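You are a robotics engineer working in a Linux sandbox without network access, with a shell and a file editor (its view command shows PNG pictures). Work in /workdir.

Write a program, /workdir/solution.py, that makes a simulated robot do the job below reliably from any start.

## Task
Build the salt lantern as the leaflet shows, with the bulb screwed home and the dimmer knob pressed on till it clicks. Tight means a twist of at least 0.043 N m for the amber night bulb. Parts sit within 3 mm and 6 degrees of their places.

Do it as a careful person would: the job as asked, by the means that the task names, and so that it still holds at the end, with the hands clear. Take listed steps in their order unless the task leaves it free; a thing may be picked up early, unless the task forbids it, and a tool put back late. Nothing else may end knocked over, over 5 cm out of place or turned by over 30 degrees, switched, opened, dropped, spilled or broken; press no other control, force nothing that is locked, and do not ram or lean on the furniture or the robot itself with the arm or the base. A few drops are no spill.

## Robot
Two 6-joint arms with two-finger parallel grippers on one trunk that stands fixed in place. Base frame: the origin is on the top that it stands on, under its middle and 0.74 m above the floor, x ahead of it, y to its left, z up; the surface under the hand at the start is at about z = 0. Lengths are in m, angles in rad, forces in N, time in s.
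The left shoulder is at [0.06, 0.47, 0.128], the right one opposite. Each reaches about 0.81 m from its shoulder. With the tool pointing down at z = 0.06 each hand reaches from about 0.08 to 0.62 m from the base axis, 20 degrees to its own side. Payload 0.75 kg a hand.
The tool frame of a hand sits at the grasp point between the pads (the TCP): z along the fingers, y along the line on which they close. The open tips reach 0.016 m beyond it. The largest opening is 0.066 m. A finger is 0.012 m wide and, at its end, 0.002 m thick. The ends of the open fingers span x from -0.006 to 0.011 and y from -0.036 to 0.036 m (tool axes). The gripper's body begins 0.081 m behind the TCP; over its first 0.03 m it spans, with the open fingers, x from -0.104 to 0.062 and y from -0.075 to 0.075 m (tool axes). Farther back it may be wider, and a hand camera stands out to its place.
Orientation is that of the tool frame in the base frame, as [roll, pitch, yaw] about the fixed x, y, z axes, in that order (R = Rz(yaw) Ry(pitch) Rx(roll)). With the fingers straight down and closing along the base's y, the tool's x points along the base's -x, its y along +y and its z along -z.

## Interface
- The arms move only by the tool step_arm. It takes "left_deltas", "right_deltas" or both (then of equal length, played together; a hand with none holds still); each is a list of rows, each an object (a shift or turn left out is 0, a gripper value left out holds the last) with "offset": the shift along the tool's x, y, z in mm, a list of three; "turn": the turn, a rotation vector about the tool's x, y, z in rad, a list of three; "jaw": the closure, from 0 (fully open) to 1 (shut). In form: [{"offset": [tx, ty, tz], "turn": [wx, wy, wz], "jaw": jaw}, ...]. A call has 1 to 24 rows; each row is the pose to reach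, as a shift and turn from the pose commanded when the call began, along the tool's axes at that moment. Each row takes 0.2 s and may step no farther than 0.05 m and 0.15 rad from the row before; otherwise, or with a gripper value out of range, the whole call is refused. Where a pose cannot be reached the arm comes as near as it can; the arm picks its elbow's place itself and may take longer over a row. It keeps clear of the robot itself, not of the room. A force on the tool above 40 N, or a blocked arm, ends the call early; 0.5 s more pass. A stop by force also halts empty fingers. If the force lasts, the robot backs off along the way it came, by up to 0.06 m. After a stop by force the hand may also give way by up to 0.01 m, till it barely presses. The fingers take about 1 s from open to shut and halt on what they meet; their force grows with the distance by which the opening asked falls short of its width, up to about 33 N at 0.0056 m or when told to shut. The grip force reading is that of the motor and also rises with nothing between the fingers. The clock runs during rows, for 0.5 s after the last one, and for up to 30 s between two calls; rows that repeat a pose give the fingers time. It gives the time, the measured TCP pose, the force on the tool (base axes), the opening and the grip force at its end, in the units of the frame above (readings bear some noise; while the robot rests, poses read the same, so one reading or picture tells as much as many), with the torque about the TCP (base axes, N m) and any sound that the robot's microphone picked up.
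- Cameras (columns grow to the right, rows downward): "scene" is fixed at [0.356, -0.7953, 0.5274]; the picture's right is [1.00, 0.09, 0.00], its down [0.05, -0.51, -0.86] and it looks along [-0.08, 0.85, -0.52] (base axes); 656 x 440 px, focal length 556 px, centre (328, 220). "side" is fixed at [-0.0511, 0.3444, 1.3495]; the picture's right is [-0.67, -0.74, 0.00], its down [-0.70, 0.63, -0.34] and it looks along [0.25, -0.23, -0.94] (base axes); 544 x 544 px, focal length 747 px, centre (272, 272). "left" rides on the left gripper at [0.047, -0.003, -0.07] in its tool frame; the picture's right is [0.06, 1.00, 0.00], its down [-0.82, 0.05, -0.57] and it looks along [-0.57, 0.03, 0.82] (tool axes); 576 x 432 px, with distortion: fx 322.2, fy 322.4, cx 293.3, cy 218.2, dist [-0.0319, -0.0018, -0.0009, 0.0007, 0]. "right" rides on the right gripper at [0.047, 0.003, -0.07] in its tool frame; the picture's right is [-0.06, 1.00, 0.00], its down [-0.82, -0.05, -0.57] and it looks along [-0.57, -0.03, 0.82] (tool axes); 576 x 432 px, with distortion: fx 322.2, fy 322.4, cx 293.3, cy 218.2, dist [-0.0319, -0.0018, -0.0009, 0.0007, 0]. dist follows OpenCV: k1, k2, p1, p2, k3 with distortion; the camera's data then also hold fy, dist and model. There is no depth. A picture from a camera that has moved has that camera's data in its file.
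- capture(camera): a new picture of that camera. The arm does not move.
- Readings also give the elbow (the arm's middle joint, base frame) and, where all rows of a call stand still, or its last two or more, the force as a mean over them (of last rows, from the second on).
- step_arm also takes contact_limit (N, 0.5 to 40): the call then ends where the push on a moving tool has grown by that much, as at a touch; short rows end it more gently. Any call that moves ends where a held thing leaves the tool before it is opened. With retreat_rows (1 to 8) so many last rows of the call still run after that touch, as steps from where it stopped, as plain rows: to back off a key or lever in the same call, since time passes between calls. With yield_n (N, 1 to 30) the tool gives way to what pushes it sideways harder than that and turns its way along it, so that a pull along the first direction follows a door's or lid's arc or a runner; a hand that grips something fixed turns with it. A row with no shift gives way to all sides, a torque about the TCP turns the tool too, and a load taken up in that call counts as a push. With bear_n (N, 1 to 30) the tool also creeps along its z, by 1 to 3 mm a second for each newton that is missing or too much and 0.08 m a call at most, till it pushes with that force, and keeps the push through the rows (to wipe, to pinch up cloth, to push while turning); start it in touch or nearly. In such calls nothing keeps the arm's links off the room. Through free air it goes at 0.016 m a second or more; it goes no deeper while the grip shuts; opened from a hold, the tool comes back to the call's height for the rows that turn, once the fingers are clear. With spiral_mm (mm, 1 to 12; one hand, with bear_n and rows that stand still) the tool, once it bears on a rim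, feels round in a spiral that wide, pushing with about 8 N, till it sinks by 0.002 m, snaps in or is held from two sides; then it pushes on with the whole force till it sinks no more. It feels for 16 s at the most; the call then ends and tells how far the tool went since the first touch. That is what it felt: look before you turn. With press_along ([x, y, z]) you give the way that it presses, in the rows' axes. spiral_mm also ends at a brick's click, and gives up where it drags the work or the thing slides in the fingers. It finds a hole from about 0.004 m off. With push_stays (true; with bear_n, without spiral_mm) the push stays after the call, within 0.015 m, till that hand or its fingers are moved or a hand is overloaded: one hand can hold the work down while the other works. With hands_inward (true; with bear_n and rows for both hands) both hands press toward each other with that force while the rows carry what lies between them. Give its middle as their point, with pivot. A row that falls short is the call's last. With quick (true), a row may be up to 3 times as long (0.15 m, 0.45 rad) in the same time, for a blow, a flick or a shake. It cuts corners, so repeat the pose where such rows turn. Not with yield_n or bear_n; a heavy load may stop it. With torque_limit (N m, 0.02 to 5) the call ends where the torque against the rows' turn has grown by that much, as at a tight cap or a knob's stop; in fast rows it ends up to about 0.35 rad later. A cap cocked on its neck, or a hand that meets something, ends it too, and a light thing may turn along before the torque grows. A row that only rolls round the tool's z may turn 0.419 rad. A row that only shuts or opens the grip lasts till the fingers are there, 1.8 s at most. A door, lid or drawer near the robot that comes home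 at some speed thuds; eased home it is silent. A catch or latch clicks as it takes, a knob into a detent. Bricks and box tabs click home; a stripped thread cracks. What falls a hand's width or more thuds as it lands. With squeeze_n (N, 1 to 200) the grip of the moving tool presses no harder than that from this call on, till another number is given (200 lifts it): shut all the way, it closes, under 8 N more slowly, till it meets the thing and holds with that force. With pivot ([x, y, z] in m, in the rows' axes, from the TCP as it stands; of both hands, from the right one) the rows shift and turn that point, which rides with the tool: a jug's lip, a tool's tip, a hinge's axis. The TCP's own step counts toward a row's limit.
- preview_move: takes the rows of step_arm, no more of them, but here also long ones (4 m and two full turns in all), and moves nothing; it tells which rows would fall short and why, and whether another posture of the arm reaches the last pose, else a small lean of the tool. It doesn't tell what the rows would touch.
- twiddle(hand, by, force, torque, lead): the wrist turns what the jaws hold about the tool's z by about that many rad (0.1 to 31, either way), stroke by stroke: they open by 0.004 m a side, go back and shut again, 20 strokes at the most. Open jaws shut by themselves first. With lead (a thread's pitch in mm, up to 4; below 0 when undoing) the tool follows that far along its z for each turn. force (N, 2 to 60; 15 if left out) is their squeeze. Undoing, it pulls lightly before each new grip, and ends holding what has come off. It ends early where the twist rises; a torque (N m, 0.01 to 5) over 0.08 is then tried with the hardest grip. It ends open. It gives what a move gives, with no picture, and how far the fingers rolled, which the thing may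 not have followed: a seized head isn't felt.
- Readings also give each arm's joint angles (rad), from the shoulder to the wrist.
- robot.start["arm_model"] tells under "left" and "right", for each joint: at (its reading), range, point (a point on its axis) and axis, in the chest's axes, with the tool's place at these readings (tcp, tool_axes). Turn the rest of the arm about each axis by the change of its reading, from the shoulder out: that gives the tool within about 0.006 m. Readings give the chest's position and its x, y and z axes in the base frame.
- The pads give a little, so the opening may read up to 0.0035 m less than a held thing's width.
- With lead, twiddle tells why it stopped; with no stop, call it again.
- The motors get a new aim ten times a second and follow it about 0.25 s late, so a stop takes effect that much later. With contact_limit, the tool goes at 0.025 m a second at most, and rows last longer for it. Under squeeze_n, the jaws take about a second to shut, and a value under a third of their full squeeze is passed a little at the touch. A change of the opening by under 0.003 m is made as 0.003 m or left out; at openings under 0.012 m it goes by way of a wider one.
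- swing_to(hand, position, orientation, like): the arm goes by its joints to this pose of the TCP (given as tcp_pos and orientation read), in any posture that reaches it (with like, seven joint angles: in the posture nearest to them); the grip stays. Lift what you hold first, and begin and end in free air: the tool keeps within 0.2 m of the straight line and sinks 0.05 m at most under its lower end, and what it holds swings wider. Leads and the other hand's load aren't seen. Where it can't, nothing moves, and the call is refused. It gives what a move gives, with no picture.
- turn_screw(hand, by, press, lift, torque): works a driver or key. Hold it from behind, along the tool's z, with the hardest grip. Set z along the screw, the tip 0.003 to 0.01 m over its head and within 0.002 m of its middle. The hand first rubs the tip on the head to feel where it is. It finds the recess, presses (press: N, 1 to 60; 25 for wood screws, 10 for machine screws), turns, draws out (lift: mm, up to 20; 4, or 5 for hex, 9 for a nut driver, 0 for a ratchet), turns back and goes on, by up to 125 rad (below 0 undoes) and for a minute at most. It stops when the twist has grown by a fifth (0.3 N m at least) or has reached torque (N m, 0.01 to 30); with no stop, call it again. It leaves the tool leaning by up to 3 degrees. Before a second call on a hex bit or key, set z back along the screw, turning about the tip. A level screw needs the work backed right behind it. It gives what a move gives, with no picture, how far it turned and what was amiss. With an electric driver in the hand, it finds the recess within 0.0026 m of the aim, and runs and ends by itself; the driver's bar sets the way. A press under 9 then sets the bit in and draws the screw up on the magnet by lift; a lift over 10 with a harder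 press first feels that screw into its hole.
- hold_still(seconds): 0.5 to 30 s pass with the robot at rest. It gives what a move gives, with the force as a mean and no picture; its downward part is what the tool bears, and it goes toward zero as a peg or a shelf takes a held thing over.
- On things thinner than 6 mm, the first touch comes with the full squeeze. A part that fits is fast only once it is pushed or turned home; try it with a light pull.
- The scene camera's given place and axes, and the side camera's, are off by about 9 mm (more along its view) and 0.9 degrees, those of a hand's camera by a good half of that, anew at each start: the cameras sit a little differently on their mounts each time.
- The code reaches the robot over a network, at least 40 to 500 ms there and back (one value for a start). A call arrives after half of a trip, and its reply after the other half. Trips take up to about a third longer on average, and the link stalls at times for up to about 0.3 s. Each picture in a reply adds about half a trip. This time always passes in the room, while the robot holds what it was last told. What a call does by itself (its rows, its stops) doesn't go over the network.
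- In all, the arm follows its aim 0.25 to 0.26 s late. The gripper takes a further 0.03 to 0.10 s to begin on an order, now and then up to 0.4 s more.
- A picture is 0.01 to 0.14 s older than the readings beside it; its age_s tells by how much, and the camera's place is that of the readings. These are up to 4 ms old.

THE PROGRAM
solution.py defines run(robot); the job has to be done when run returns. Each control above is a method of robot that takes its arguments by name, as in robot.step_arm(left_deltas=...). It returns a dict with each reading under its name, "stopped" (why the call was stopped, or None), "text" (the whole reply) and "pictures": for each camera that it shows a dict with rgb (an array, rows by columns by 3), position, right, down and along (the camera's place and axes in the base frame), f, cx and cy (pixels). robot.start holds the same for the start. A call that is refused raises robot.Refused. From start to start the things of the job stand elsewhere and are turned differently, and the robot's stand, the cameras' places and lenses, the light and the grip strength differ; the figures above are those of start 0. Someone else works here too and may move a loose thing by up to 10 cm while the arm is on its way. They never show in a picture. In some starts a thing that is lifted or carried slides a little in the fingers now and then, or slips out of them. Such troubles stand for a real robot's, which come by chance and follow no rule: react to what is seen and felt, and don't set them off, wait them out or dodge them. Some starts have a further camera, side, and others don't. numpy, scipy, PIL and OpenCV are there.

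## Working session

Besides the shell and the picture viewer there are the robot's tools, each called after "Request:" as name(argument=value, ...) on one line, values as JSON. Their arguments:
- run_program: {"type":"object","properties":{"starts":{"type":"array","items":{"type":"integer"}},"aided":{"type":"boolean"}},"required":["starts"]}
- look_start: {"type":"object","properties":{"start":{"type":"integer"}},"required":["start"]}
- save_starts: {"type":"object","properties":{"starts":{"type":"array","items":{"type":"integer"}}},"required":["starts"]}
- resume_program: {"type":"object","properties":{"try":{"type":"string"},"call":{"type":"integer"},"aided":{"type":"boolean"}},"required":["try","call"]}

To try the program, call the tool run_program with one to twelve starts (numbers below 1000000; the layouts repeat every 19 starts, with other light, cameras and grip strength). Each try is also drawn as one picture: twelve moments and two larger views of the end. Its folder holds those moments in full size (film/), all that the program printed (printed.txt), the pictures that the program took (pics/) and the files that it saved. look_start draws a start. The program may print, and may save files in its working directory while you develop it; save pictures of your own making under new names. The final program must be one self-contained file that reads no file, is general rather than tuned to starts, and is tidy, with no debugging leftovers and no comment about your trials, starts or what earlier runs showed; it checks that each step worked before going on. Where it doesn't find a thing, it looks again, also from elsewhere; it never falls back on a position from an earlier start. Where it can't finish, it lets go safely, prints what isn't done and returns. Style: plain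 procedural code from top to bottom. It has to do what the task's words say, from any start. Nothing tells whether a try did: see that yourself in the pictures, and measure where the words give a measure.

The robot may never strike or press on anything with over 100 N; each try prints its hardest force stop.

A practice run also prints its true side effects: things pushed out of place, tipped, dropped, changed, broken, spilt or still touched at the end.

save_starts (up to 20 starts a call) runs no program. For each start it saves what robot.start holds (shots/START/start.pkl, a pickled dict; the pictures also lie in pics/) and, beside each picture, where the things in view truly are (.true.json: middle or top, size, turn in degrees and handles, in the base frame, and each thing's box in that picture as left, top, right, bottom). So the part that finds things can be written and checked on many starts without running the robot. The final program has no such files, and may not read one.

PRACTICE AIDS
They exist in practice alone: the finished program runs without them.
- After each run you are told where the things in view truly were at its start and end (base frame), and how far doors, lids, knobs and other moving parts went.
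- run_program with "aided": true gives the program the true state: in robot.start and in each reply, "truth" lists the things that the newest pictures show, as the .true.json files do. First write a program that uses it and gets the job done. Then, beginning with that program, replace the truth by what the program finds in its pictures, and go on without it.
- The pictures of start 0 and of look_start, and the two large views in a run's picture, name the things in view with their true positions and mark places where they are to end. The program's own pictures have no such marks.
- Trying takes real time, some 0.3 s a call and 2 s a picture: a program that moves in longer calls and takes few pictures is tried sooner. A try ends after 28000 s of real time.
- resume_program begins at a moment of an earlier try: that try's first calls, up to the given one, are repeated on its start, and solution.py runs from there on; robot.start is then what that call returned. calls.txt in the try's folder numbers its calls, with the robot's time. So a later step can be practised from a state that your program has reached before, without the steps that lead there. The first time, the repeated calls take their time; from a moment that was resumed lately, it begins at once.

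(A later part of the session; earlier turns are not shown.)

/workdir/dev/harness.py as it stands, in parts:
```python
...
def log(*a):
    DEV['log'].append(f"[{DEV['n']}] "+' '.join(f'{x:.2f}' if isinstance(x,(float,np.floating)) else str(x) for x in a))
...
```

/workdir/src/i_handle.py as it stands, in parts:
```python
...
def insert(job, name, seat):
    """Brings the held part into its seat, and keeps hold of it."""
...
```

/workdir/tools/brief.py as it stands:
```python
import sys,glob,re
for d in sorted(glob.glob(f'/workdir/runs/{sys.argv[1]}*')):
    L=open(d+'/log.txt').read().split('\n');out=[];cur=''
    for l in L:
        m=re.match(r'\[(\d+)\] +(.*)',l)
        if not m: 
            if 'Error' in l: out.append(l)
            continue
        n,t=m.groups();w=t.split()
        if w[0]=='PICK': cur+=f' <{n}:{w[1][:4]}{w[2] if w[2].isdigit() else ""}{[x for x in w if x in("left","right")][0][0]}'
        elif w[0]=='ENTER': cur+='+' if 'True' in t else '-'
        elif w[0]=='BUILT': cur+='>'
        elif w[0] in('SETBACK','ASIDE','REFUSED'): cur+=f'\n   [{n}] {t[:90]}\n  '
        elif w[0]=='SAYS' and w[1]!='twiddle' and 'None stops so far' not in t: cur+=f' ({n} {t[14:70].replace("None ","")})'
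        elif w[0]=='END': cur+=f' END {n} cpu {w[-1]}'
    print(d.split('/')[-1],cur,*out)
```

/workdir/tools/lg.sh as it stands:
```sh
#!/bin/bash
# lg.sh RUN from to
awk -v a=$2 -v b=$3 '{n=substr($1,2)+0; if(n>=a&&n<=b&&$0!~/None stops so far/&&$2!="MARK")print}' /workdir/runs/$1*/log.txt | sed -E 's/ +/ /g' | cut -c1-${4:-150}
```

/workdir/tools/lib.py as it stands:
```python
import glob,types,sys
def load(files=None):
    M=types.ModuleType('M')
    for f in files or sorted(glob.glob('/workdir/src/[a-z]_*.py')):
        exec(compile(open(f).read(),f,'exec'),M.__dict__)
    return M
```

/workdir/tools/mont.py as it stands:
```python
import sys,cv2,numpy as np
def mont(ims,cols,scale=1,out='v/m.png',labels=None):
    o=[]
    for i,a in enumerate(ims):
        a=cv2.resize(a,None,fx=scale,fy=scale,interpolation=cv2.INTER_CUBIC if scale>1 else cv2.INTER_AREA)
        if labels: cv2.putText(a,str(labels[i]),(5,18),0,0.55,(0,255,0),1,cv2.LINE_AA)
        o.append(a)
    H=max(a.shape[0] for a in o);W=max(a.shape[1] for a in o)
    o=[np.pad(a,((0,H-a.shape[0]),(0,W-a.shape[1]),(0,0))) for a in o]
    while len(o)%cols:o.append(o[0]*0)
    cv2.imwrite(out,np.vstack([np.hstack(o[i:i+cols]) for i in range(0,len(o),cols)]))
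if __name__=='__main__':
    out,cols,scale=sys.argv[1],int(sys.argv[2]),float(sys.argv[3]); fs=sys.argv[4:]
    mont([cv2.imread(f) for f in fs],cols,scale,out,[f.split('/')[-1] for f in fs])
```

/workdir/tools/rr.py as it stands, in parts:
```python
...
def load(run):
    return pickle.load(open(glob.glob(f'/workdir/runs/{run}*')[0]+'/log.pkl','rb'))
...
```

Request:
run_program(starts=[29,30,31,32,33,34,35,36,37,38,39,40], aided=true)

```text
start 29: the program ran to its end; ended at 1607 s after 598 calls; force stops 0; side effects: none; picture: runs/022_start29/film.png
truly, at the start (base frame, m): lantern plinth middle [0.289, 0.003, 0.034], turned -90.0 degrees; brass reflector middle [0.195, -0.248, 0.012], turned 176.0 degrees; grooved post middle [0.323, -0.147, 0.069], turned -90.0 degrees; grooved post middle [0.323, -0.217, 0.069], turned -90.0 degrees; grooved post middle [0.393, -0.146, 0.069], turned -90.0 degrees; grooved post middle [0.393, -0.216, 0.069], turned -90.0 degrees; salt tile middle [0.23, 0.178, 0.056], turned -90.0 degrees; salt tile middle [0.28, 0.178, 0.056], turned -90.0 degrees; salt tile middle [0.33, 0.178, 0.056], turned -90.0 degrees; salt tile middle [0.38, 0.179, 0.056], turned -90.0 degrees; lantern roof middle [0.284, 0.338, 0.026], turned -90.0 degrees; salt dome middle [0.207, -0.366, 0.027], turned 171.0 degrees; amber night bulb middle [0.103, -0.128, 0.013], turned 47.0 degrees; brass dimmer knob middle [0.389, -0.265, 0.014], turned -15.0 degrees; project board middle [0.307, 0.003, 0.011], turned -90.0 degrees; lantern leaflet middle [0.567, -0.007, 0.133], turned -90.0 degrees
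truly, at the end (base frame, m): lantern plinth middle [0.289, 0.003, 0.034], turned -90.0 degrees; brass reflector middle [0.307, 0.003, 0.042], turned -94.0 degrees; grooved post middle [0.253, -0.051, 0.085], turned -179.0 degrees; grooved post middle [0.361, -0.051, 0.085], turned -90.0 degrees; grooved post middle [0.361, 0.057, 0.085], turned 0.0 degrees; grooved post middle [0.253, 0.057, 0.085], turned 90.0 degrees; salt tile middle [0.363, 0.003, 0.086], turned -90.0 degrees; salt tile middle [0.307, -0.053, 0.086], turned 0.0 degrees; salt tile middle [0.306, 0.059, 0.086], turned 1.0 degrees; salt tile middle [0.251, 0.003, 0.086], turned 90.0 degrees; lantern roof middle [0.307, 0.003, 0.144], turned 90.0 degrees; salt dome middle [0.307, 0.003, 0.163], turned -55.0 degrees; amber night bulb middle [0.307, 0.003, 0.078], turned -87.0 degrees; brass dimmer knob middle [0.211, 0.002, 0.044], turned -105.0 degrees
Setback: the bulb is not home.
Setback: the hand does not get in line with the bulb.
Setback: the bulb seems to lie where the hands cannot take it.
The lantern is built.

start 30: the program ran to its end; ended at 383 s after 140 calls; force stops 0; side effects: none; picture: runs/022_start30/film.png
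truly, at the start (base frame, m): lantern plinth middle [0.288, 0.0, 0.034], turned -90.0 degrees; brass reflector middle [0.042, -0.22, 0.006], turned -109.0 degrees; grooved post middle [0.321, -0.15, 0.069], turned -90.0 degrees; grooved post middle [0.321, -0.22, 0.069], turned -90.0 degrees; grooved post middle [0.391, -0.15, 0.069], turned -90.0 degrees; grooved post middle [0.391, -0.22, 0.069], turned -90.0 degrees; salt tile middle [0.231, 0.175, 0.056], turned -90.0 degrees; salt tile middle [0.281, 0.175, 0.056], turned -90.0 degrees; salt tile middle [0.331, 0.175, 0.056], turned -90.0 degrees; salt tile middle [0.381, 0.175, 0.056], turned -90.0 degrees; lantern roof middle [0.286, 0.335, 0.026], turned -90.0 degrees; salt dome middle [0.159, -0.355, 0.026], turned 132.0 degrees; amber night bulb middle [0.139, 0.091, 0.013], turned -155.0 degrees; brass dimmer knob middle [0.41, -0.381, 0.014], turned -52.0 degrees; project board middle [0.306, 0.0, 0.011], turned -90.0 degrees; lantern leaflet middle [0.564, -0.024, 0.133], turned -91.0 degrees
truly, at the end (base frame, m): lantern plinth middle [0.288, 0.0, 0.034], turned -90.0 degrees; brass reflector middle [0.042, -0.22, 0.006], turned -109.0 degrees; grooved post middle [0.321, -0.15, 0.069], turned -90.0 degrees; grooved post middle [0.321, -0.22, 0.069], turned -90.0 degrees; grooved post middle [0.391, -0.15, 0.069], turned -90.0 degrees; grooved post middle [0.391, -0.22, 0.069], turned -90.0 degrees; salt tile middle [0.231, 0.175, 0.056], turned -90.0 degrees; salt tile middle [0.281, 0.175, 0.056], turned -90.0 degrees; salt tile middle [0.331, 0.175, 0.056], turned -90.0 degrees; salt tile middle [0.381, 0.175, 0.056], turned -90.0 degrees; lantern roof middle [0.286, 0.335, 0.026], turned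 -90.0 degrees; salt dome middle [0.159, -0.355, 0.026], turned 132.0 degrees; amber night bulb middle [0.139, 0.107, 0.013], turned 66.0 degrees; brass dimmer knob middle [0.41, -0.381, 0.014], turned -52.0 degrees
Setback: what lies there does not look like the knob.
Setback: what lies there does not look like the knob.
Setback: what lies there does not look like the knob.
Setback: the knob is not where it was.
Setback: the knob is not where it was.
Setback: what lies there does not look like the knob.
Setback: the knob is not where it was.
Setback: what lies there does not look like the knob.
Setback: the knob slipped out of the fingers.
Not done: knob, pressing the knob, reflector, bulb, tightening the bulb, post, post, post, post, tile, tile, tile, tile, roof, dome.

start 31: the program ran to its end; ended at 1769 s after 636 calls; force stops 0; side effects: none; picture: runs/022_start31/film.png
truly, at the start (base frame, m): lantern plinth middle [0.328, 0.048, 0.034], turned -90.0 degrees; brass reflector middle [0.184, -0.252, 0.009], turned 30.0 degrees; grooved post middle [0.36, -0.102, 0.069], turned -90.0 degrees; grooved post middle [0.36, -0.172, 0.069], turned -90.0 degrees; grooved post middle [0.43, -0.103, 0.069], turned -90.0 degrees; grooved post middle [0.43, -0.173, 0.069], turned -90.0 degrees; salt tile middle [0.271, 0.223, 0.056], turned -90.0 degrees; salt tile middle [0.321, 0.223, 0.056], turned -90.0 degrees; salt tile middle [0.371, 0.223, 0.056], turned -90.0 degrees; salt tile middle [0.421, 0.222, 0.056], turned -90.0 degrees; lantern roof middle [0.327, 0.383, 0.026], turned -90.0 degrees; salt dome middle [0.275, -0.272, 0.027], turned -90.0 degrees; amber night bulb middle [0.566, -0.211, 0.013], turned -156.0 degrees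; brass dimmer knob middle [0.471, -0.186, 0.014], turned -80.0 degrees; project board middle [0.346, 0.048, 0.011], turned -90.0 degrees; lantern leaflet middle [0.606, 0.045, 0.133], turned -88.0 degrees
truly, at the end (base frame, m): lantern plinth middle [0.328, 0.048, 0.034], turned -90.0 degrees; brass reflector middle [0.346, 0.049, 0.042], turned -76.0 degrees; grooved post middle [0.36, -0.102, 0.069], turned -90.0 degrees; grooved post middle [0.36, -0.172, 0.069], turned -90.0 degrees; grooved post middle [0.43, -0.103, 0.069], turned -90.0 degrees; grooved post middle [0.43, -0.173, 0.069], turned -90.0 degrees; salt tile middle [0.272, 0.223, 0.056], turned -90.0 degrees; salt tile middle [0.322, 0.223, 0.056], turned -90.0 degrees; salt tile middle [0.372, 0.223, 0.056], turned -90.0 degrees; salt tile middle [0.422, 0.222, 0.056], turned -90.0 degrees; lantern roof middle [0.327, 0.383, 0.026], turned -90.0 degrees; salt dome middle [0.275, -0.272, 0.027], turned -90.0 degrees; amber night bulb middle [0.566, -0.211, 0.013], turned -156.0 degrees; brass dimmer knob middle [0.25, 0.048, 0.044], turned -168.0 degrees; pillow mist middle [0.136, -0.77, 0.046], turned -90.0 degrees
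Setback: the bulb is not to be found.
Setback: the bulb is not to be found.
Setback: the bulb is not to be found.
Setback: the bulb is not where it was.
Setback: the bulb is not where it was.
Setback: the bulb is not where it was.
Setback: the bulb is not to be found.
Setback: the bulb is not where it was.
Setback: the bulb is not where it was.
Not done: bulb, tightening the bulb, post, post, post, post, tile, tile, tile, tile, roof, dome.

start 32: the program ran to its end; ended at 1135 s after 504 calls; force stops 0; side effects: none; picture: runs/022_start32/film.png
truly, at the start (base frame, m): lantern plinth middle [0.329, 0.079, 0.034], turned 96.0 degrees; brass reflector middle [0.111, -0.101, 0.006], turned -58.0 degrees; grooved post middle [0.323, -0.043, 0.069], turned -90.0 degrees; grooved post middle [0.323, -0.113, 0.069], turned -90.0 degrees; grooved post middle [0.393, -0.043, 0.069], turned -90.0 degrees; grooved post middle [0.393, -0.113, 0.069], turned -90.0 degrees; salt tile middle [0.234, 0.283, 0.056], turned -90.0 degrees; salt tile middle [0.284, 0.283, 0.056], turned -90.0 degrees; salt tile middle [0.334, 0.282, 0.056], turned -90.0 degrees; salt tile middle [0.384, 0.282, 0.056], turned -90.0 degrees; lantern roof middle [0.289, 0.443, 0.026], turned -90.0 degrees; salt dome middle [0.218, -0.176, 0.027], turned 164.0 degrees; amber night bulb middle [0.235, -0.294, 0.019], turned 52.0 degrees; brass dimmer knob middle [0.443, -0.249, 0.014], turned 52.0 degrees; project board middle [0.308, 0.107, 0.011], turned -90.0 degrees; lantern leaflet middle [0.561, 0.1, 0.133], turned -90.0 degrees
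truly, at the end (base frame, m): lantern plinth middle [0.328, 0.081, 0.034], turned 95.0 degrees; brass reflector middle [0.31, 0.08, 0.042], turned 51.0 degrees; grooved post middle [0.359, 0.138, 0.085], turned 5.0 degrees; grooved post middle [0.369, 0.03, 0.085], turned -85.0 degrees; grooved post middle [0.251, 0.129, 0.085], turned 95.0 degrees; grooved post middle [0.261, 0.02, 0.085], turned -175.0 degrees; salt tile middle [0.366, 0.084, 0.086], turned -85.0 degrees; salt tile middle [0.254, 0.075, 0.086], turned 95.0 degrees; salt tile middle [0.305, 0.135, 0.086], turned 6.0 degrees; salt tile middle [0.315, 0.023, 0.086], turned 5.0 degrees; lantern roof middle [0.311, 0.079, 0.144], turned 5.0 degrees; salt dome middle [0.311, 0.08, 0.163], turned -72.0 degrees; amber night bulb middle [0.31, 0.079, 0.078], turned -141.0 degrees; brass dimmer knob middle [0.406, 0.087, 0.044], turned -90.0 degrees; project board middle [0.308, 0.107, 0.011], turned -90.0 degrees; tray middle [0.256, -0.75, 0.018], turned -90.0 degrees
The lantern is built.

start 33: the program ran to its end; ended at 1196 s after 495 calls; force stops 0; side effects: none; picture: runs/022_start33/film.png
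truly, at the start (base frame, m): lantern plinth middle [0.328, 0.056, 0.034], turned -89.0 degrees; brass reflector middle [0.226, -0.187, 0.012], turned 37.0 degrees; grooved post middle [0.363, -0.093, 0.069], turned -89.0 degrees; grooved post middle [0.364, -0.163, 0.069], turned -89.0 degrees; grooved post middle [0.433, -0.092, 0.069], turned -89.0 degrees; grooved post middle [0.434, -0.162, 0.069], turned -89.0 degrees; salt tile middle [0.268, 0.231, 0.056], turned -89.0 degrees; salt tile middle [0.318, 0.231, 0.056], turned -89.0 degrees; salt tile middle [0.368, 0.232, 0.056], turned -89.0 degrees; salt tile middle [0.418, 0.233, 0.056], turned -89.0 degrees; lantern roof middle [0.321, 0.391, 0.026], turned -89.0 degrees; salt dome middle [0.221, -0.302, 0.027], turned 141.0 degrees; amber night bulb middle [0.304, -0.352, 0.019], turned 36.0 degrees; brass dimmer knob middle [0.386, -0.334, 0.014], turned 146.0 degrees; project board middle [0.346, 0.057, 0.011], turned -89.0 degrees; lantern leaflet middle [0.617, 0.043, 0.133], turned -89.0 degrees
truly, at the end (base frame, m): lantern plinth middle [0.328, 0.056, 0.034], turned -89.0 degrees; brass reflector middle [0.347, 0.057, 0.042], turned 114.0 degrees; grooved post middle [0.399, 0.112, 0.085], turned 1.0 degrees; grooved post middle [0.291, 0.11, 0.085], turned 90.0 degrees; grooved post middle [0.293, 0.002, 0.085], turned -179.0 degrees; grooved post middle [0.401, 0.004, 0.085], turned -89.0 degrees; salt tile middle [0.402, 0.058, 0.086], turned -90.0 degrees; salt tile middle [0.346, 0.001, 0.086], turned 1.0 degrees; salt tile middle [0.29, 0.055, 0.086], turned 91.0 degrees; salt tile middle [0.346, 0.112, 0.086], turned 1.0 degrees; lantern roof middle [0.347, 0.056, 0.144], turned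 -179.0 degrees; salt dome middle [0.347, 0.052, 0.163], turned 13.0 degrees; amber night bulb middle [0.346, 0.057, 0.078], turned 157.0 degrees; brass dimmer knob middle [0.25, 0.055, 0.044], turned -107.0 degrees; pillow mist middle [0.136, -0.77, 0.046], turned -90.0 degrees
The lantern is built.

start 34: the program ran to its end; ended at 379 s after 163 calls; force stops 0; side effects: none; picture: runs/022_start34/film.png
truly, at the start (base frame, m): lantern plinth middle [0.269, -0.002, 0.034], turned 10.0 degrees; brass reflector middle [0.184, -0.202, 0.012], turned -109.0 degrees; grooved post middle [0.321, -0.15, 0.069], turned -90.0 degrees; grooved post middle [0.321, -0.22, 0.069], turned -90.0 degrees; grooved post middle [0.391, -0.15, 0.069], turned -90.0 degrees; grooved post middle [0.391, -0.22, 0.069], turned -90.0 degrees; salt tile middle [0.231, 0.175, 0.056], turned -90.0 degrees; salt tile middle [0.281, 0.175, 0.056], turned -90.0 degrees; salt tile middle [0.331, 0.175, 0.056], turned -90.0 degrees; salt tile middle [0.381, 0.175, 0.056], turned -90.0 degrees; lantern roof middle [0.286, 0.335, 0.026], turned -90.0 degrees; salt dome middle [0.236, -0.32, 0.027], turned -90.0 degrees; amber night bulb middle [0.292, -0.312, 0.019], turned 95.0 degrees; brass dimmer knob middle [0.214, -0.406, 0.014], turned -12.0 degrees; project board middle [0.306, 0.0, 0.011], turned -90.0 degrees; lantern leaflet middle [0.567, 0.001, 0.133], turned -89.0 degrees
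truly, at the end (base frame, m): lantern plinth middle [0.269, -0.002, 0.034], turned 10.0 degrees; brass reflector middle [0.266, 0.016, 0.042], turned -98.0 degrees; grooved post middle [0.321, -0.15, 0.069], turned -90.0 degrees; grooved post middle [0.321, -0.22, 0.069], turned -90.0 degrees; grooved post middle [0.391, -0.15, 0.069], turned -90.0 degrees; grooved post middle [0.391, -0.22, 0.069], turned -90.0 degrees; salt tile middle [0.231, 0.175, 0.056], turned -90.0 degrees; salt tile middle [0.281, 0.175, 0.056], turned -90.0 degrees; salt tile middle [0.331, 0.175, 0.056], turned -90.0 degrees; salt tile middle [0.381, 0.175, 0.056], turned -90.0 degrees; lantern roof middle [0.286, 0.335, 0.026], turned -90.0 degrees; salt dome middle [0.236, -0.32, 0.027], turned -90.0 degrees; amber night bulb middle [0.277, -0.311, 0.019], turned 178.0 degrees; brass dimmer knob middle [0.282, -0.078, 0.044], turned 107.0 degrees
Setback: the bulb seems to lie where the hands cannot take it.
Setback: the bulb seems to lie where the hands cannot take it.
Setback: the bulb seems to lie where the hands cannot take it.
Setback: the bulb seems to lie where the hands cannot take it.
Setback: the bulb seems to lie where the hands cannot take it.
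Setback: the bulb seems to lie where the hands cannot take it.
Setback: the bulb seems to lie where the hands cannot take it.
Setback: the bulb seems to lie where the hands cannot take it.
Setback: the bulb seems to lie where the hands cannot take it.
Not done: bulb, tightening the bulb, post, post, post, post, tile, tile, tile, tile, roof, dome.

start 35: the program ran to its end; ended at 1413 s after 547 calls; force stops 0; side effects: none; picture: runs/022_start35/film.png
truly, at the start (base frame, m): lantern plinth middle [0.262, -0.042, 0.034], turned -96.0 degrees; brass reflector middle [0.144, -0.286, 0.009], turned -52.0 degrees; grooved post middle [0.321, -0.2, 0.069], turned -90.0 degrees; grooved post middle [0.321, -0.27, 0.069], turned -90.0 degrees; grooved post middle [0.391, -0.2, 0.069], turned -90.0 degrees; grooved post middle [0.391, -0.27, 0.069], turned -90.0 degrees; salt tile middle [0.231, 0.125, 0.056], turned -90.0 degrees; salt tile middle [0.281, 0.125, 0.056], turned -90.0 degrees; salt tile middle [0.331, 0.125, 0.056], turned -90.0 degrees; salt tile middle [0.381, 0.125, 0.056], turned -90.0 degrees; lantern roof middle [0.286, 0.285, 0.026], turned -90.0 degrees; salt dome middle [0.182, -0.376, 0.027], turned 120.0 degrees; amber night bulb middle [0.434, -0.29, 0.019], turned 149.0 degrees; brass dimmer knob middle [0.261, -0.33, 0.014], turned 23.0 degrees; project board middle [0.306, -0.05, 0.011], turned -90.0 degrees; lantern leaflet middle [0.564, -0.124, 0.133], turned -89.0 degrees
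truly, at the end (base frame, m): lantern plinth middle [0.262, -0.045, 0.034], turned -97.0 degrees; brass reflector middle [0.28, -0.048, 0.042], turned -149.0 degrees; grooved post middle [0.219, -0.095, 0.085], turned 173.0 degrees; grooved post middle [0.327, -0.108, 0.085], turned -97.0 degrees; grooved post middle [0.233, 0.013, 0.085], turned 83.0 degrees; grooved post middle [0.341, 0.0, 0.085], turned -7.0 degrees; salt tile middle [0.272, -0.104, 0.086], turned 173.0 degrees; salt tile middle [0.336, -0.055, 0.086], turned -97.0 degrees; salt tile middle [0.288, 0.009, 0.086], turned -7.0 degrees; salt tile middle [0.224, -0.04, 0.086], turned -97.0 degrees; lantern roof middle [0.28, -0.047, 0.144], turned 173.0 degrees; salt dome middle [0.279, -0.047, 0.163], turned 24.0 degrees; amber night bulb middle [0.28, -0.048, 0.078], turned 42.0 degrees; brass dimmer knob middle [0.185, -0.036, 0.044], turned -73.0 degrees
Setback: the roof slipped out of the fingers.
The lantern is built.

start 36: the program ran to its end; ended at 428 s after 181 calls; force stops 0; side effects: none; picture: runs/022_start36/film.png
truly, at the start (base frame, m): lantern plinth middle [0.338, -0.05, 0.034], turned -90.0 degrees; brass reflector middle [0.214, -0.293, 0.012], turned 136.0 degrees; grooved post middle [0.371, -0.2, 0.069], turned -90.0 degrees; grooved post middle [0.371, -0.27, 0.069], turned -90.0 degrees; grooved post middle [0.441, -0.2, 0.069], turned -90.0 degrees; grooved post middle [0.441, -0.27, 0.069], turned -90.0 degrees; salt tile middle [0.281, 0.125, 0.056], turned -90.0 degrees; salt tile middle [0.331, 0.125, 0.056], turned -90.0 degrees; salt tile middle [0.381, 0.125, 0.056], turned -90.0 degrees; salt tile middle [0.431, 0.125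, 0.056], turned -90.0 degrees; lantern roof middle [0.336, 0.285, 0.026], turned -90.0 degrees; salt dome middle [0.257, -0.424, 0.027], turned 95.0 degrees; amber night bulb middle [0.202, -0.168, 0.013], turned -87.0 degrees; brass dimmer knob middle [0.448, -0.382, 0.014], turned -115.0 degrees; project board middle [0.356, -0.05, 0.011], turned -90.0 degrees; lantern leaflet middle [0.617, -0.079, 0.133], turned -91.0 degrees
truly, at the end (base frame, m): lantern plinth middle [0.338, -0.05, 0.034], turned -90.0 degrees; brass reflector middle [0.355, -0.049, 0.042], turned 77.0 degrees; grooved post middle [0.371, -0.2, 0.069], turned -90.0 degrees; grooved post middle [0.371, -0.27, 0.069], turned -90.0 degrees; grooved post middle [0.441, -0.2, 0.069], turned -90.0 degrees; grooved post middle [0.441, -0.27, 0.069], turned -90.0 degrees; salt tile middle [0.281, 0.125, 0.056], turned -90.0 degrees; salt tile middle [0.331, 0.125, 0.056], turned -90.0 degrees; salt tile middle [0.381, 0.125, 0.056], turned -90.0 degrees; salt tile middle [0.431, 0.125, 0.056], turned -90.0 degrees; lantern roof middle [0.336, 0.285, 0.026], turned -90.0 degrees; salt dome middle [0.257, -0.424, 0.027], turned 95.0 degrees; amber night bulb middle [0.272, -0.279, 0.019], turned 0.0 degrees; brass dimmer knob middle [0.26, -0.05, 0.044], turned 155.0 degrees
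Setback: the bulb cannot be handed over.
Setback: the bulb cannot be handed over.
Setback: the bulb cannot be handed over.
Setback: the bulb cannot be handed over.
Setback: the bulb cannot be handed over.
Setback: the bulb cannot be handed over.
Setback: the bulb cannot be handed over.
Setback: the bulb cannot be handed over.
Setback: the bulb cannot be handed over.
Not done: bulb, tightening the bulb, post, post, post, post, tile, tile, tile, tile, roof, dome.

start 37: the program ran to its end; ended at 1184 s after 516 calls; force stops 0; side effects: none; picture: runs/022_start37/film.png
truly, at the start (base frame, m): lantern plinth middle [0.252, 0.121, 0.034], turned 95.0 degrees; brass reflector middle [0.202, -0.126, 0.012], turned -172.0 degrees; grooved post middle [0.321, -0.05, 0.069], turned -90.0 degrees; grooved post middle [0.321, -0.12, 0.069], turned -90.0 degrees; grooved post middle [0.391, -0.05, 0.069], turned -90.0 degrees; grooved post middle [0.391, -0.12, 0.069], turned -90.0 degrees; salt tile middle [0.231, 0.275, 0.056], turned -90.0 degrees; salt tile middle [0.281, 0.275, 0.056], turned -90.0 degrees; salt tile middle [0.331, 0.275, 0.056], turned -90.0 degrees; salt tile middle [0.381, 0.275, 0.056], turned -90.0 degrees; lantern roof middle [0.286, 0.435, 0.026], turned -90.0 degrees; salt dome middle [0.202, -0.222, 0.027], turned -132.0 degrees; amber night bulb middle [0.352, -0.218, 0.019], turned -90.0 degrees; brass dimmer knob middle [0.32, -0.169, 0.014], turned 109.0 degrees; project board middle [0.306, 0.1, 0.011], turned -90.0 degrees; lantern leaflet middle [0.564, 0.089, 0.133], turned -89.0 degrees
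truly, at the end (base frame, m): lantern plinth middle [0.251, 0.122, 0.034], turned 95.0 degrees; brass reflector middle [0.232, 0.12, 0.042], turned -92.0 degrees; grooved post middle [0.283, 0.178, 0.085], turned 5.0 degrees; grooved post middle [0.184, 0.061, 0.085], turned -175.0 degrees; grooved post middle [0.175, 0.169, 0.085], turned 94.0 degrees; grooved post middle [0.292, 0.071, 0.085], turned -86.0 degrees; salt tile middle [0.177, 0.115, 0.086], turned -86.0 degrees; salt tile middle [0.238, 0.065, 0.086], turned -175.0 degrees; salt tile middle [0.29, 0.125, 0.086], turned -86.0 degrees; salt tile middle [0.228, 0.175, 0.086], turned 5.0 degrees; lantern roof middle [0.233, 0.12, 0.144], turned 5.0 degrees; salt dome middle [0.233, 0.12, 0.163], turned 8.0 degrees; amber night bulb middle [0.233, 0.12, 0.078], turned -159.0 degrees; brass dimmer knob middle [0.329, 0.128, 0.044], turned 55.0 degrees; project board middle [0.306, 0.1, 0.011], turned -90.0 degrees; tray middle [0.256, -0.75, 0.018], turned -90.0 degrees
The lantern is built.

start 38: the program ran to its end; ended at 1416 s after 595 calls; force stops 0; side effects: none; picture: runs/022_start38/film.png
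truly, at the start (base frame, m): lantern plinth middle [0.332, 0.027, 0.034], turned -90.0 degrees; brass reflector middle [0.2, -0.252, 0.011], turned 133.0 degrees; grooved post middle [0.364, -0.124, 0.069], turned -90.0 degrees; grooved post middle [0.363, -0.194, 0.069], turned -90.0 degrees; grooved post middle [0.434, -0.124, 0.069], turned -90.0 degrees; grooved post middle [0.433, -0.194, 0.069], turned -90.0 degrees; salt tile middle [0.276, 0.202, 0.056], turned -90.0 degrees; salt tile middle [0.326, 0.202, 0.056], turned -90.0 degrees; salt tile middle [0.376, 0.201, 0.056], turned -90.0 degrees; salt tile middle [0.426, 0.201, 0.056], turned -90.0 degrees; lantern roof middle [0.332, 0.362, 0.026], turned -90.0 degrees; salt dome middle [0.24, -0.346, 0.027], turned 77.0 degrees; amber night bulb middle [0.383, -0.273, 0.019], turned 68.0 degrees; brass dimmer knob middle [0.458, -0.324, 0.014], turned 37.0 degrees; project board middle [0.35, 0.026, 0.011], turned -90.0 degrees; lantern leaflet middle [0.614, 0.08, 0.133], turned -92.0 degrees
truly, at the end (base frame, m): lantern plinth middle [0.331, 0.029, 0.034], turned -89.0 degrees; brass reflector middle [0.349, 0.03, 0.042], turned 46.0 degrees; grooved post middle [0.403, -0.024, 0.085], turned -88.0 degrees; grooved post middle [0.402, 0.085, 0.085], turned 1.0 degrees; grooved post middle [0.295, -0.026, 0.085], turned -179.0 degrees; grooved post middle [0.293, 0.083, 0.085], turned 91.0 degrees; salt tile middle [0.405, 0.03, 0.086], turned -90.0 degrees; salt tile middle [0.292, 0.029, 0.086], turned 91.0 degrees; salt tile middle [0.347, 0.086, 0.086], turned 0.0 degrees; salt tile middle [0.35, -0.027, 0.086], turned 1.0 degrees; lantern roof middle [0.348, 0.03, 0.144], turned 1.0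 degrees; salt dome middle [0.349, 0.031, 0.163], turned -57.0 degrees; amber night bulb middle [0.349, 0.03, 0.078], turned 148.0 degrees; brass dimmer knob middle [0.253, 0.028, 0.044], turned -47.0 degrees
Setback: the knob is not seen in the hand.
Setback: the knob is not seen in the hand.
Setback: the knob is not home.
Setback: the knob is not where it was.
The lantern is built.

start 39: the program ran to its end; ended at 1450 s after 561 calls; force stops 0; side effects: none; picture: runs/022_start39/film.png
truly, at the start (base frame, m): lantern plinth middle [0.304, 0.041, 0.034], turned 12.0 degrees; brass reflector middle [0.218, -0.157, 0.012], turned -29.0 degrees; grooved post middle [0.371, -0.1, 0.069], turned -90.0 degrees; grooved post middle [0.371, -0.17, 0.069], turned -90.0 degrees; grooved post middle [0.441, -0.1, 0.069], turned -90.0 degrees; grooved post middle [0.441, -0.17, 0.069], turned -90.0 degrees; salt tile middle [0.281, 0.225, 0.056], turned -90.0 degrees; salt tile middle [0.331, 0.225, 0.056], turned -90.0 degrees; salt tile middle [0.381, 0.225, 0.056], turned -90.0 degrees; salt tile middle [0.431, 0.225, 0.056], turned -90.0 degrees; lantern roof middle [0.336, 0.385, 0.026], turned -90.0 degrees; salt dome middle [0.237, -0.296, 0.027], turned -46.0 degrees; amber night bulb middle [0.434, -0.283, 0.019], turned 44.0 degrees; brass dimmer knob middle [0.488, -0.254, 0.014], turned -160.0 degrees; project board middle [0.356, 0.05, 0.011], turned -90.0 degrees; lantern leaflet middle [0.618, 0.028, 0.133], turned -90.0 degrees
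truly, at the end (base frame, m): lantern plinth middle [0.303, 0.042, 0.034], turned 12.0 degrees; brass reflector middle [0.3, 0.059, 0.042], turned -174.0 degrees; grooved post middle [0.341, 0.124, 0.085], turned 12.0 degrees; grooved post middle [0.235, 0.101, 0.085], turned 102.0 degrees; grooved post middle [0.364, 0.018, 0.085], turned -78.0 degrees; grooved post middle [0.258, -0.005, 0.085], turned -168.0 degrees; salt tile middle [0.288, 0.115, 0.086], turned 12.0 degrees; salt tile middle [0.244, 0.049, 0.086], turned -78.0 degrees; salt tile middle [0.355, 0.071, 0.086], turned 102.0 degrees; salt tile middle [0.31, 0.004, 0.086], turned 12.0 degrees; lantern roof middle [0.3, 0.06, 0.144], turned -78.0 degrees; salt dome middle [0.3, 0.06, 0.163], turned 146.0 degrees; amber night bulb middle [0.3, 0.059, 0.078], turned 93.0 degrees; brass dimmer knob middle [0.32, -0.034, 0.044], turned -152.0 degrees; pillow mist middle [0.136, -0.77, 0.046], turned -90.0 degrees
Setback: the reflector slipped out of the fingers.
Setback: the bulb cannot be handed over.
Setback: the bulb cannot be handed over.
Setback: the bulb cannot be handed over.
The lantern is built.

start 40: the program ran to its end; ended at 1215 s after 509 calls; force stops 0; side effects: none; picture: runs/022_start40/film.png
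truly, at the start (base frame, m): lantern plinth middle [0.34, -0.007, 0.034], turned 100.0 degrees; brass reflector middle [0.216, -0.237, 0.012], turned -37.0 degrees; grooved post middle [0.361, -0.15, 0.069], turned -90.0 degrees; grooved post middle [0.362, -0.22, 0.069], turned -90.0 degrees; grooved post middle [0.431, -0.149, 0.069], turned -90.0 degrees; grooved post middle [0.432, -0.219, 0.069], turned -90.0 degrees; salt tile middle [0.269, 0.175, 0.056], turned -90.0 degrees; salt tile middle [0.319, 0.175, 0.056], turned -90.0 degrees; salt tile middle [0.369, 0.175, 0.056], turned -90.0 degrees; salt tile middle [0.419, 0.176, 0.056], turned -90.0 degrees; lantern roof middle [0.323, 0.335, 0.026], turned -90.0 degrees; salt dome middle [0.258, -0.323, 0.027], turned -63.0 degrees; amber night bulb middle [0.482, -0.254, 0.019], turned -106.0 degrees; brass dimmer knob middle [0.394, -0.277, 0.014], turned 101.0 degrees; project board middle [0.345, 0.0, 0.011], turned -90.0 degrees; lantern leaflet middle [0.623, 0.023, 0.133], turned -90.0 degrees
truly, at the end (base frame, m): lantern plinth middle [0.339, -0.008, 0.034], turned 100.0 degrees; brass reflector middle [0.322, -0.01, 0.042], turned 63.0 degrees; grooved post middle [0.259, 0.033, 0.085], turned 100.0 degrees; grooved post middle [0.384, -0.055, 0.085], turned -80.0 degrees; grooved post middle [0.277, -0.073, 0.085], turned -170.0 degrees; grooved post middle [0.365, 0.052, 0.085], turned 11.0 degrees; salt tile middle [0.378, -0.002, 0.086], turned -80.0 degrees; salt tile middle [0.332, -0.066, 0.086], turned -171.0 degrees; salt tile middle [0.311, 0.044, 0.086], turned 10.0 degrees; salt tile middle [0.265, -0.02, 0.086], turned -80.0 degrees; lantern roof middle [0.322, -0.011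, 0.144], turned 10.0 degrees; salt dome middle [0.322, -0.011, 0.163], turned 36.0 degrees; amber night bulb middle [0.322, -0.011, 0.078], turned 121.0 degrees; brass dimmer knob middle [0.416, 0.006, 0.044], turned 67.0 degrees
The lantern is built.
```

```bash
cd /workdir; python3 tools/brief.py 022 | cut -c1-330
```

```text
022_start29  <33:knobr+> (80 heard: snap) <81:reflr+> <111:bulbr <127:bulbl+
   [157] SETBACK bulb the bulb is not home
   <163:bulbr
   [171] SETBACK bulb the hand does not get in line with the bulb
  
   [200] SETBACK bulb the bulb seems to lie where the hands cannot take it
   <206:bulbr <219:bulbl+> <268:post1r+> <300:post0r (312 right hand out of reach, approached as far as the a) (313 right hand out of reach, approached as far as the a)+> <336:post2r+> <366:post3r+> <396:tile1l+> <432:tile0l+> <468:tile2l+> <500:tile3l+> <534:roofl+> <563:domer+> END 598 cpu 101.41
022_start30  <41:knobl
   [47] SETBACK knob what lies there does not look like the knob
   <52:knobr
   [58] SETBACK knob what lies there does not look like the knob
   <60:knobr
   [65] SETBACK knob what lies there does not look like the knob
   <69:knobl
   [75] SETBACK knob the knob is not where it was
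   <82:knobl
   [86] SETBACK knob the knob is not where it was
   <91:knobr
   [97] SETBACK knob what lies there does not look like the knob
   <102:knobl
   [106] SETBACK knob the knob is not where it was
   <113:knobl
   [119] SETBACK knob what lies there does not look like the knob
   <125:knobl (137 stopped in row 5 (left hand): the held thing left the to)
   [137] SETBACK knob the knob slipped out of the fingers
   END 140 cpu 34.82
022_start31  <69:knobr+> (114 heard: snap) <115:reflr+>
   [223] SETBACK bulb the bulb is not to be found
  
   [303] SETBACK bulb the bulb is not to be found
  
   [384] SETBACK bulb the bulb is not to be found
   <423:bulbr
   [426] SETBACK bulb the bulb is not where it was
   <440:bulbr
   [444] SETBACK bulb the bulb is not where it was
   <504:bulbr
   [508] SETBACK bulb the bulb is not where it was
  
   [604] SETBACK bulb the bulb is not to be found
   <613:bulbr
   [616] SETBACK bulb the bulb is not where it was
   <630:bulbr
   [634] SETBACK bulb the bulb is not where it was
   END 636 cpu 244.64
022_start32  <39:knobr+> (87 heard: snap) <88:refll+> <121:bulbr <134:bulbl+> <179:post2l+> <212:post1l+> <244:post3r+> <275:post0r+> <309:tile3l+> <340:tile2l+> <371:tile1l+> <405:tile0l+> <440:roofl+> <472:domer+> END 504 cpu 67.38
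022_start33  <33:knobr+> (73 heard: snap) <74:reflr+> <107:bulbr <121:bulbl+> <169:post2l+> <199:post3r+> <230:post0r+> <268:post1r+> <298:tile1l+> <330:tile0l+> <363:tile3l+> <394:tile2l+> <428:roofl+> <456:domer-+> END 495 cpu 71.08
022_start34  <33:knobr+> (74 heard: snap) <75:reflr+>
   [107] SETBACK bulb the bulb seems to lie where the hands cannot take it
  
   [113] SETBACK bulb the bulb seems to lie where the hands cannot take it
  
   [120] SETBACK bulb the bulb seems to lie where the hands cannot take it
  
   [127] SETBACK bulb the bulb seems to lie where the hands cannot take it
  
   [134] SETBACK bulb the bulb seems to lie where the hands cannot take it
  
   [141] SETBACK bulb the bulb seems to lie where the hands cannot take it
  
   [148] SETBACK bulb the bulb seems to lie where the hands cannot take it
  
   [155] SETBACK bulb the bulb seems to lie where the hands cannot take it
  
   [162] SETBACK bulb the bulb seems to lie where the hands cannot take it
   END 163 cpu 52.67
022_start35  <39:knobr+> (82 heard: snap) <83:reflr+> <116:bulbr <131:bulbl <149:bulbr+> <199:post0r+> <231:post2r+> <260:post3r+> <288:post1r (305 stopped in row 14 (left hand): the arm was blocked; the )+> (329 the left upper arm leant on something, up to 23 N) <329:tile0r-+> <373:tile1l+> <406:tile3l+> <436:tile2l+> <470:roof
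   [481] SETBACK roof the roof slipped out of the fingers
   (483 the left upper arm leant on something, up to 13 N) (485 the left upper arm leant on something, up to 18 N) <488:roofl+> <517:domer+> END 547 cpu 87.78
022_start36  (1 head pan, tilt: [0.068, 0.843]) (2 head pan, tilt: [0.068, 0.843]) (4 head pan, tilt: [0.068, 0.843]) (6 head pan, tilt: [0.068, 0.843]) (7 head pan, tilt: [0.068, 0.843]) (9 head pan, tilt: [0.068, 0.843]) (11 head pan, tilt: [0.068, 0.843]) (12 head pan, tilt: [0.068, 0.843]) (13 head pan, tilt: [0.068, 0.843])
   [139] SETBACK bulb the bulb cannot be handed over
  
   [139] SETBACK bulb the bulb cannot be handed over
  
   [139] SETBACK bulb the bulb cannot be handed over
  
   [139] ASIDE bulb
   (140 head pan, tilt: [0.068, 0.843]) (142 head pan, tilt: [0.068, 0.843]) (143 head pan, tilt: [0.068, 0.843]) (144 head pan, tilt: [0.068, 0.843]) (145 head pan, tilt: [0.068, 0.843]) <146:bulbr (147 head pan, tilt: [0.068, 0.843]) (148 head pan, tilt: [0.068, 0.843]) (149 head pan, tilt: [0.068, 0.843]) (151 head pan, tilt:
   [157] SETBACK bulb the bulb cannot be handed over
  
   [157] SETBACK bulb the bulb cannot be handed over
  
   [157] SETBACK bulb the bulb cannot be handed over
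  
   [157] ASIDE bulb
   (158 head pan, tilt: [0.068, 0.843]) (160 head pan, tilt: [0.068, 0.843]) (161 head pan, tilt: [0.068, 0.843]) (162 head pan, tilt: [0.068, 0.843]) (163 head pan, tilt: [0.068, 0.843]) (164 head pan, tilt: [0.068, 0.843]) <165:bulbr (166 head pan, tilt: [0.068, 0.843]) (167 head pan, tilt: [0.068, 0.843]) (169 head pan, tilt:
   [175] SETBACK bulb the bulb cannot be handed over
  
   [175] SETBACK bulb the bulb cannot be handed over
  
   [175] SETBACK bulb the bulb cannot be handed over
  
   [175] ASIDE bulb
   (176 head pan, tilt: [0.068, 0.843]) (178 head pan, tilt: [0.068, 0.843]) (179 head pan, tilt: [0.068, 0.843]) (180 head pan, tilt: [0.068, 0.843]) (181 head pan, tilt: [0.068, 0.843]) END 181 cpu 50.49
022_start37  <33:knobr-+> (86 heard: snap) <89:reflr+> <129:bulbr <143:bulbl+> <196:post2l+> <231:post1l+> <263:post0r+> <294:post3r+> <324:tile3l+> <357:tile0l+> <388:tile1l+> <418:tile2l+> <453:roofl+> <483:domer+> END 516 cpu 71.67
022_start38  <31:knobr
   [51] SETBACK knob the knob is not seen in the hand
  
   [59] SETBACK knob the knob is not seen in the hand
  -+
   [93] SETBACK knob the knob is not home
   <99:knobr
   [103] SETBACK knob the knob is not where it was
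   <105:knobr+> (158 heard: snap) <159:reflr+> <194:bulbr <207:bulbl+> <261:post3r+> <290:post0r+> <325:post2r+> <353:post1r+> <386:tile3l+> <423:tile0l+> <458:tile2l+> <493:tile1l+> <528:roofl+> <559:domer+> END 595 cpu 93.78
022_start39  <35:knobr+> (79 heard: snap) <80:reflr (92 stopped in row 1 (right hand): the held thing left the t)
   [92] SETBACK reflector the reflector slipped out of the fingers
   <99:reflr+> <131:bulbr <145:bulbl
   [159] SETBACK bulb the bulb cannot be handed over
  
   [159] SETBACK bulb the bulb cannot be handed over
  
   [159] SETBACK bulb the bulb cannot be handed over
  
   [159] ASIDE bulb
   <168:bulbr <182:bulbl+> <236:post2l+> <269:post3r+> <298:post1r+> <331:post0r+> <362:tile3l+> <392:tile2l+> <427:tile0l+> <464:tile1l-+> <503:roofl+> <531:domer+> END 561 cpu 95.37
022_start40  <38:knobr+> (84 heard: snap) <85:reflr+> <116:bulbr <130:bulbl+> <186:post0r+> <218:post2r+> <251:post3r+> <285:post1r+> <313:tile1r+> <349:tile0l+> <382:tile3l+> <413:tile2l+> <445:roofl+> <476:domer+> END 509 cpu 71.26
```

```bash
cd /workdir && bash tools/lg.sh 022_start30 0 140 170 | head -70; python3 tools/rr.py 022_start30 40 42 44 -c 3 -s 1 >/dev/null
```

```text
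[15] FOUND knob [152.9 73.3 3.1] 0.72/47
[17] FOUND dome [ 166. -356.8 5. ] 1.00/80
[21] FOUND reflector [ 46.4 -218.3 0.2] 0.97/101
[24] FOUND bulb [ 73.9 -191.7 13. ] 0.77/56
[41] PICK knob left tilt 0 z 12
[45] look ('left',) [False] board:1.00/28 knob:0.45/73
[45] eye knob [-0. 1.2 0.2 2.5 2.7 0. ] 0.45/73
[47] look ('left',) [False] board:0.95/20 plinth:1.00/15 knob:0.46/70
[47] eye knob [-1.2 0.8 -0.1 2.6 5.4 0. ] 0.46/70
[47] SETBACK knob what lies there does not look like the knob
[52] PICK knob right tilt 0 z 12
[56] eye knob [ 0.6 -0.3 0.7 3.5 -1.2 0. ] 0.48/73
[58] eye knob [ 0.3 0.9 0.1 3.1 -2.4 0. ] 0.57/74
[58] SETBACK knob what lies there does not look like the knob
[60] PICK knob right tilt -10 z 12
[63] eye knob [ 0.5 -0.9 0.5 0.5 -1.3 -0. ] 0.54/74
[65] eye knob [ 0.4 -0. -0.3 -0.7 -2.8 -0. ] 0.53/74
[65] SETBACK knob what lies there does not look like the knob
[69] PICK knob left tilt 0 z 12
[73] eye knob [-0.4 -1.1 -0.1 -3.7 2.1 0. ] 0.49/73
[75] look ('left',) [False] board:0.95/22 plinth:1.00/16 knob:0.45/74
[75] eye knob [0. 0. 0. 0. 0. 0.] 0.45/74
[75] SETBACK knob the knob is not where it was
[82] PICK knob left tilt 0 z 12
[86] look ('left',) [False] board:1.00/12 knob:0.42/73
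[86] eye knob [0. 0. 0. 0. 0. 0.] 0.42/73
[86] SETBACK knob the knob is not where it was
[91] PICK knob right tilt 20 z 12
[95] eye knob [-0.2 0.3 -0.2 0. -0.6 0. ] 0.46/72
[97] eye knob [ 0.4 0.2 0.2 1.6 -1.8 -0. ] 0.46/72
[97] SETBACK knob what lies there does not look like the knob
[102] PICK knob left tilt 20 z 12
[106] eye knob [ 0.1 -0. 0. 0. -0. -0. ] 0.43/72
[106] SETBACK knob the knob is not where it was
[113] PICK knob left tilt -20 z 12
[117] eye knob [ 0.6 -1. 0.3 -2.9 -1.8 -0. ] 0.46/68
[119] eye knob [ 0.8 -0.6 0.3 -2.6 -2.8 -0. ] 0.49/67
[119] SETBACK knob what lies there does not look like the knob
[125] PICK knob left tilt 0 z 12
[129] eye knob [ 0.3 -0.2 -0.2 4. -0.7 -0. ] 0.52/73
[131] eye knob [ 0.1 1.2 -0.4 7.8 -2.1 0. ] 0.62/74
[133] eye knob [-0.4 2. 2.4 7.1 -3.4 0.1] 0.64/73
[136] got [0.7 0. 6.6] F [2.4 1. 6.6] gap 24.1
[137] SAYS step_arm stopped in row 5 (left hand): the held thing left the tool; the commanded pose is now the measured one stopped in row 5 (left hand): the held thing le
[137] SETBACK knob the knob slipped out of the fingers
[140] END cpu 34.82
```

```bash
cd /workdir && cat > /tmp/a.py <<'E'
import sys;sys.path.insert(0,'/workdir/tools')
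from rr import *
np.set_printoptions(precision=3,suppress=True,linewidth=200)
D=load('022_start35')
for c in D['calls']:
    if (303<=c[0]<=308 or 327<=c[0]<=330 or 481<=c[0]<=486) and c[1]!='capture':
        print(c[0],c[1],[k for k in c[2]],c[3]['left_joint angles'],c[3]['left_elbow'],c[3]['left_tcp_pos'],[l[:60] for l in c[3]['text'].split('\n') if 'leant' in l or 'stopped' in l][:1])
import glob
for d in sorted(glob.glob('runs/022*')+glob.glob('runs/020*')):
    D=pickle.load(open(d+'/log.pkl','rb'))
    e=np.array([c[3]['left_elbow']+c[3]['right_elbow'] for c in D['calls'] if c[1]!='capture'])
    print(d,'left elbow max y',e[:,1].max(),'min x',e[:,0].min(),'right min y',e[:,4].min(),'min x',e[:,3].min(), sum('leant' in c[3]['text'] for c in D['calls']))
E
python3 /tmp/a.py; python3 tools/mont.py 2>/dev/null | head -3; cat tools/mont.py
```

```text
303 step_arm ['right_deltas'] [0.278, -0.588, 0.0, 1.972, -0.049, 1.587, 0.271] [-0.052, 0.5021, 0.411] [0.2665, 0.4212, 0.2701] []
304 step_arm ['right_deltas'] [0.278, -0.588, 0.0, 1.972, -0.049, 1.587, 0.271] [-0.052, 0.5021, 0.411] [0.2665, 0.4212, 0.2701] []
305 step_arm ['left_deltas'] [0.571, -0.496, 0.0, 1.649, -0.199, 1.977, 0.173] [-0.016, 0.5189, 0.42] [0.2351, 0.4006, 0.3453] ['the left upper arm leant on something, up to 28 N']
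306 swing_to ['hand', 'position', 'like', 'orientation'] [0.571, -0.496, 0.0, 1.651, -0.199, 1.977, 0.173] [-0.016, 0.5189, 0.42] [0.235, 0.4006, 0.345] []
307 step_arm ['left_deltas'] [1.075, -0.063, 0.0, 2.571, -0.929, 1.813, -0.204] [0.0788, 0.434, 0.4311] [0.2422, 0.459, 0.1593] []
308 step_arm ['left_deltas'] [1.761, 0.162, 0.0, 2.354, -1.719, 0.99, 0.353] [0.0401, 0.3651, 0.4141] [0.1531, 0.0789, 0.0964] []
328 step_arm ['left_deltas'] [1.004, -0.351, 0.0, 2.208, -0.841, 1.792, -0.368] [0.0351, 0.51, 0.4301] [0.2694, 0.4113, 0.2331] []
329 step_arm ['left_deltas'] [0.274, -0.576, 0.0, 1.965, -0.049, 1.588, 0.276] [-0.0489, 0.5009, 0.4121] [0.269, 0.4213, 0.2695] ['the left upper arm leant on something, up to 23 N']
330 step_arm ['right_deltas'] [0.274, -0.576, 0.0, 1.965, -0.049, 1.588, 0.276] [-0.0489, 0.5009, 0.4121] [0.2689, 0.4213, 0.2693] []
481 step_arm ['left_deltas'] [1.028, 0.002, 0.0, 1.801, -0.159, 1.342, -1.159] [0.0909, 0.4181, 0.4281] [0.2681, 0.1849, 0.161] ['stopped in row 11 (left hand): the held thing left the tool;']
482 swing_to ['hand', 'position', 'like', 'orientation'] [1.028, 0.005, 0.0, 1.803, -0.161, 1.34, -1.155] [0.0919, 0.4181, 0.4281] [0.2681, 0.1847, 0.1598] []
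483 step_arm ['left_deltas'] [0.988, -0.393, 0.0, 1.979, -0.173, 1.058, -2.688] [0.027, 0.5198, 0.4281] [0.2697, 0.2064, 0.2502] ['the left upper arm leant on something, up to 13 N']
485 step_arm ['left_deltas'] [0.372, -0.318, 0.0, 2.018, 0.349, 1.208, -2.004] [0.0249, 0.4829, 0.432] [0.3239, 0.2983, 0.2099] ['the left upper arm leant on something, up to 18 N']
runs/020_start6 left elbow max y 0.508 min x -0.0551 right min y -0.5961 min x -0.0551 0
runs/020_start7 left elbow max y 0.5299 min x -0.0531 right min y -0.5021 min x -0.055 0
runs/020_start8 left elbow max y 0.503 min x -0.054 right min y -0.5101 min x -0.055 0
runs/020_start9 left elbow max y 0.5121 min x -0.054 right min y -0.546 min x -0.0551 0
runs/022_start29 left elbow max y 0.5121 min x -0.0618 right min y -0.6069 min x -0.055 0
runs/022_start30 left elbow max y 0.5031 min x -0.0549 right min y -0.5029 min x -0.0541 0
runs/022_start31 left elbow max y 0.511 min x -0.0541 right min y -0.637 min x -0.0939 0
runs/022_start32 left elbow max y 0.504 min x -0.055 right min y -0.6649 min x -0.0569 0
runs/022_start33 left elbow max y 0.503 min x -0.054 right min y -0.6142 min x -0.0541 0
runs/022_start34 left elbow max y 0.5022 min x -0.055 right min y -0.6071 min x -0.0521 0
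runs/022_start35 left elbow max y 0.5198 min x -0.0541 right min y -0.6261 min x -0.054 4
runs/022_start36 left elbow max y 0.5021 min x -0.0551 right min y -0.644 min x -0.0559 0
runs/022_start37 left elbow max y 0.505 min x -0.054 right min y -0.5349 min x -0.0551 0
runs/022_start38 left elbow max y 0.51 min x -0.0551 right min y -0.5531 min x -0.0531 0
runs/022_start39 left elbow max y 0.514 min x -0.0552 right min y -0.6219 min x -0.0532 0
runs/022_start40 left elbow max y 0.5072 min x -0.0549 right min y -0.5041 min x -0.057 0
import sys,cv2,numpy as np
def mont(ims,cols,scale=1,out='v/m.png',labels=None):
    o=[]
    for i,a in enumerate(ims):
        a=cv2.resize(a,None,fx=scale,fy=scale,interpolation=cv2.INTER_CUBIC if scale>1 else cv2.INTER_AREA)
        if labels: cv2.putText(a,str(labels[i]),(5,18),0,0.55,(0,255,0),1,cv2.LINE_AA)
        o.append(a)
    H=max(a.shape[0] for a in o);W=max(a.shape[1] for a in o)
    o=[np.pad(a,((0,H-a.shape[0]),(0,W-a.shape[1]),(0,0))) for a in o]
    while len(o)%cols:o.append(o[0]*0)
    cv2.imwrite(out,np.vstack([np.hstack(o[i:i+cols]) for i in range(0,len(o),cols)]))
if __name__=='__main__':
    out,cols,scale=sys.argv[1],int(sys.argv[2]),float(sys.argv[3]); fs=sys.argv[4:]
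    mont([cv2.imread(f) for f in fs],cols,scale,out,[f.split('/')[-1] for f in fs])
```

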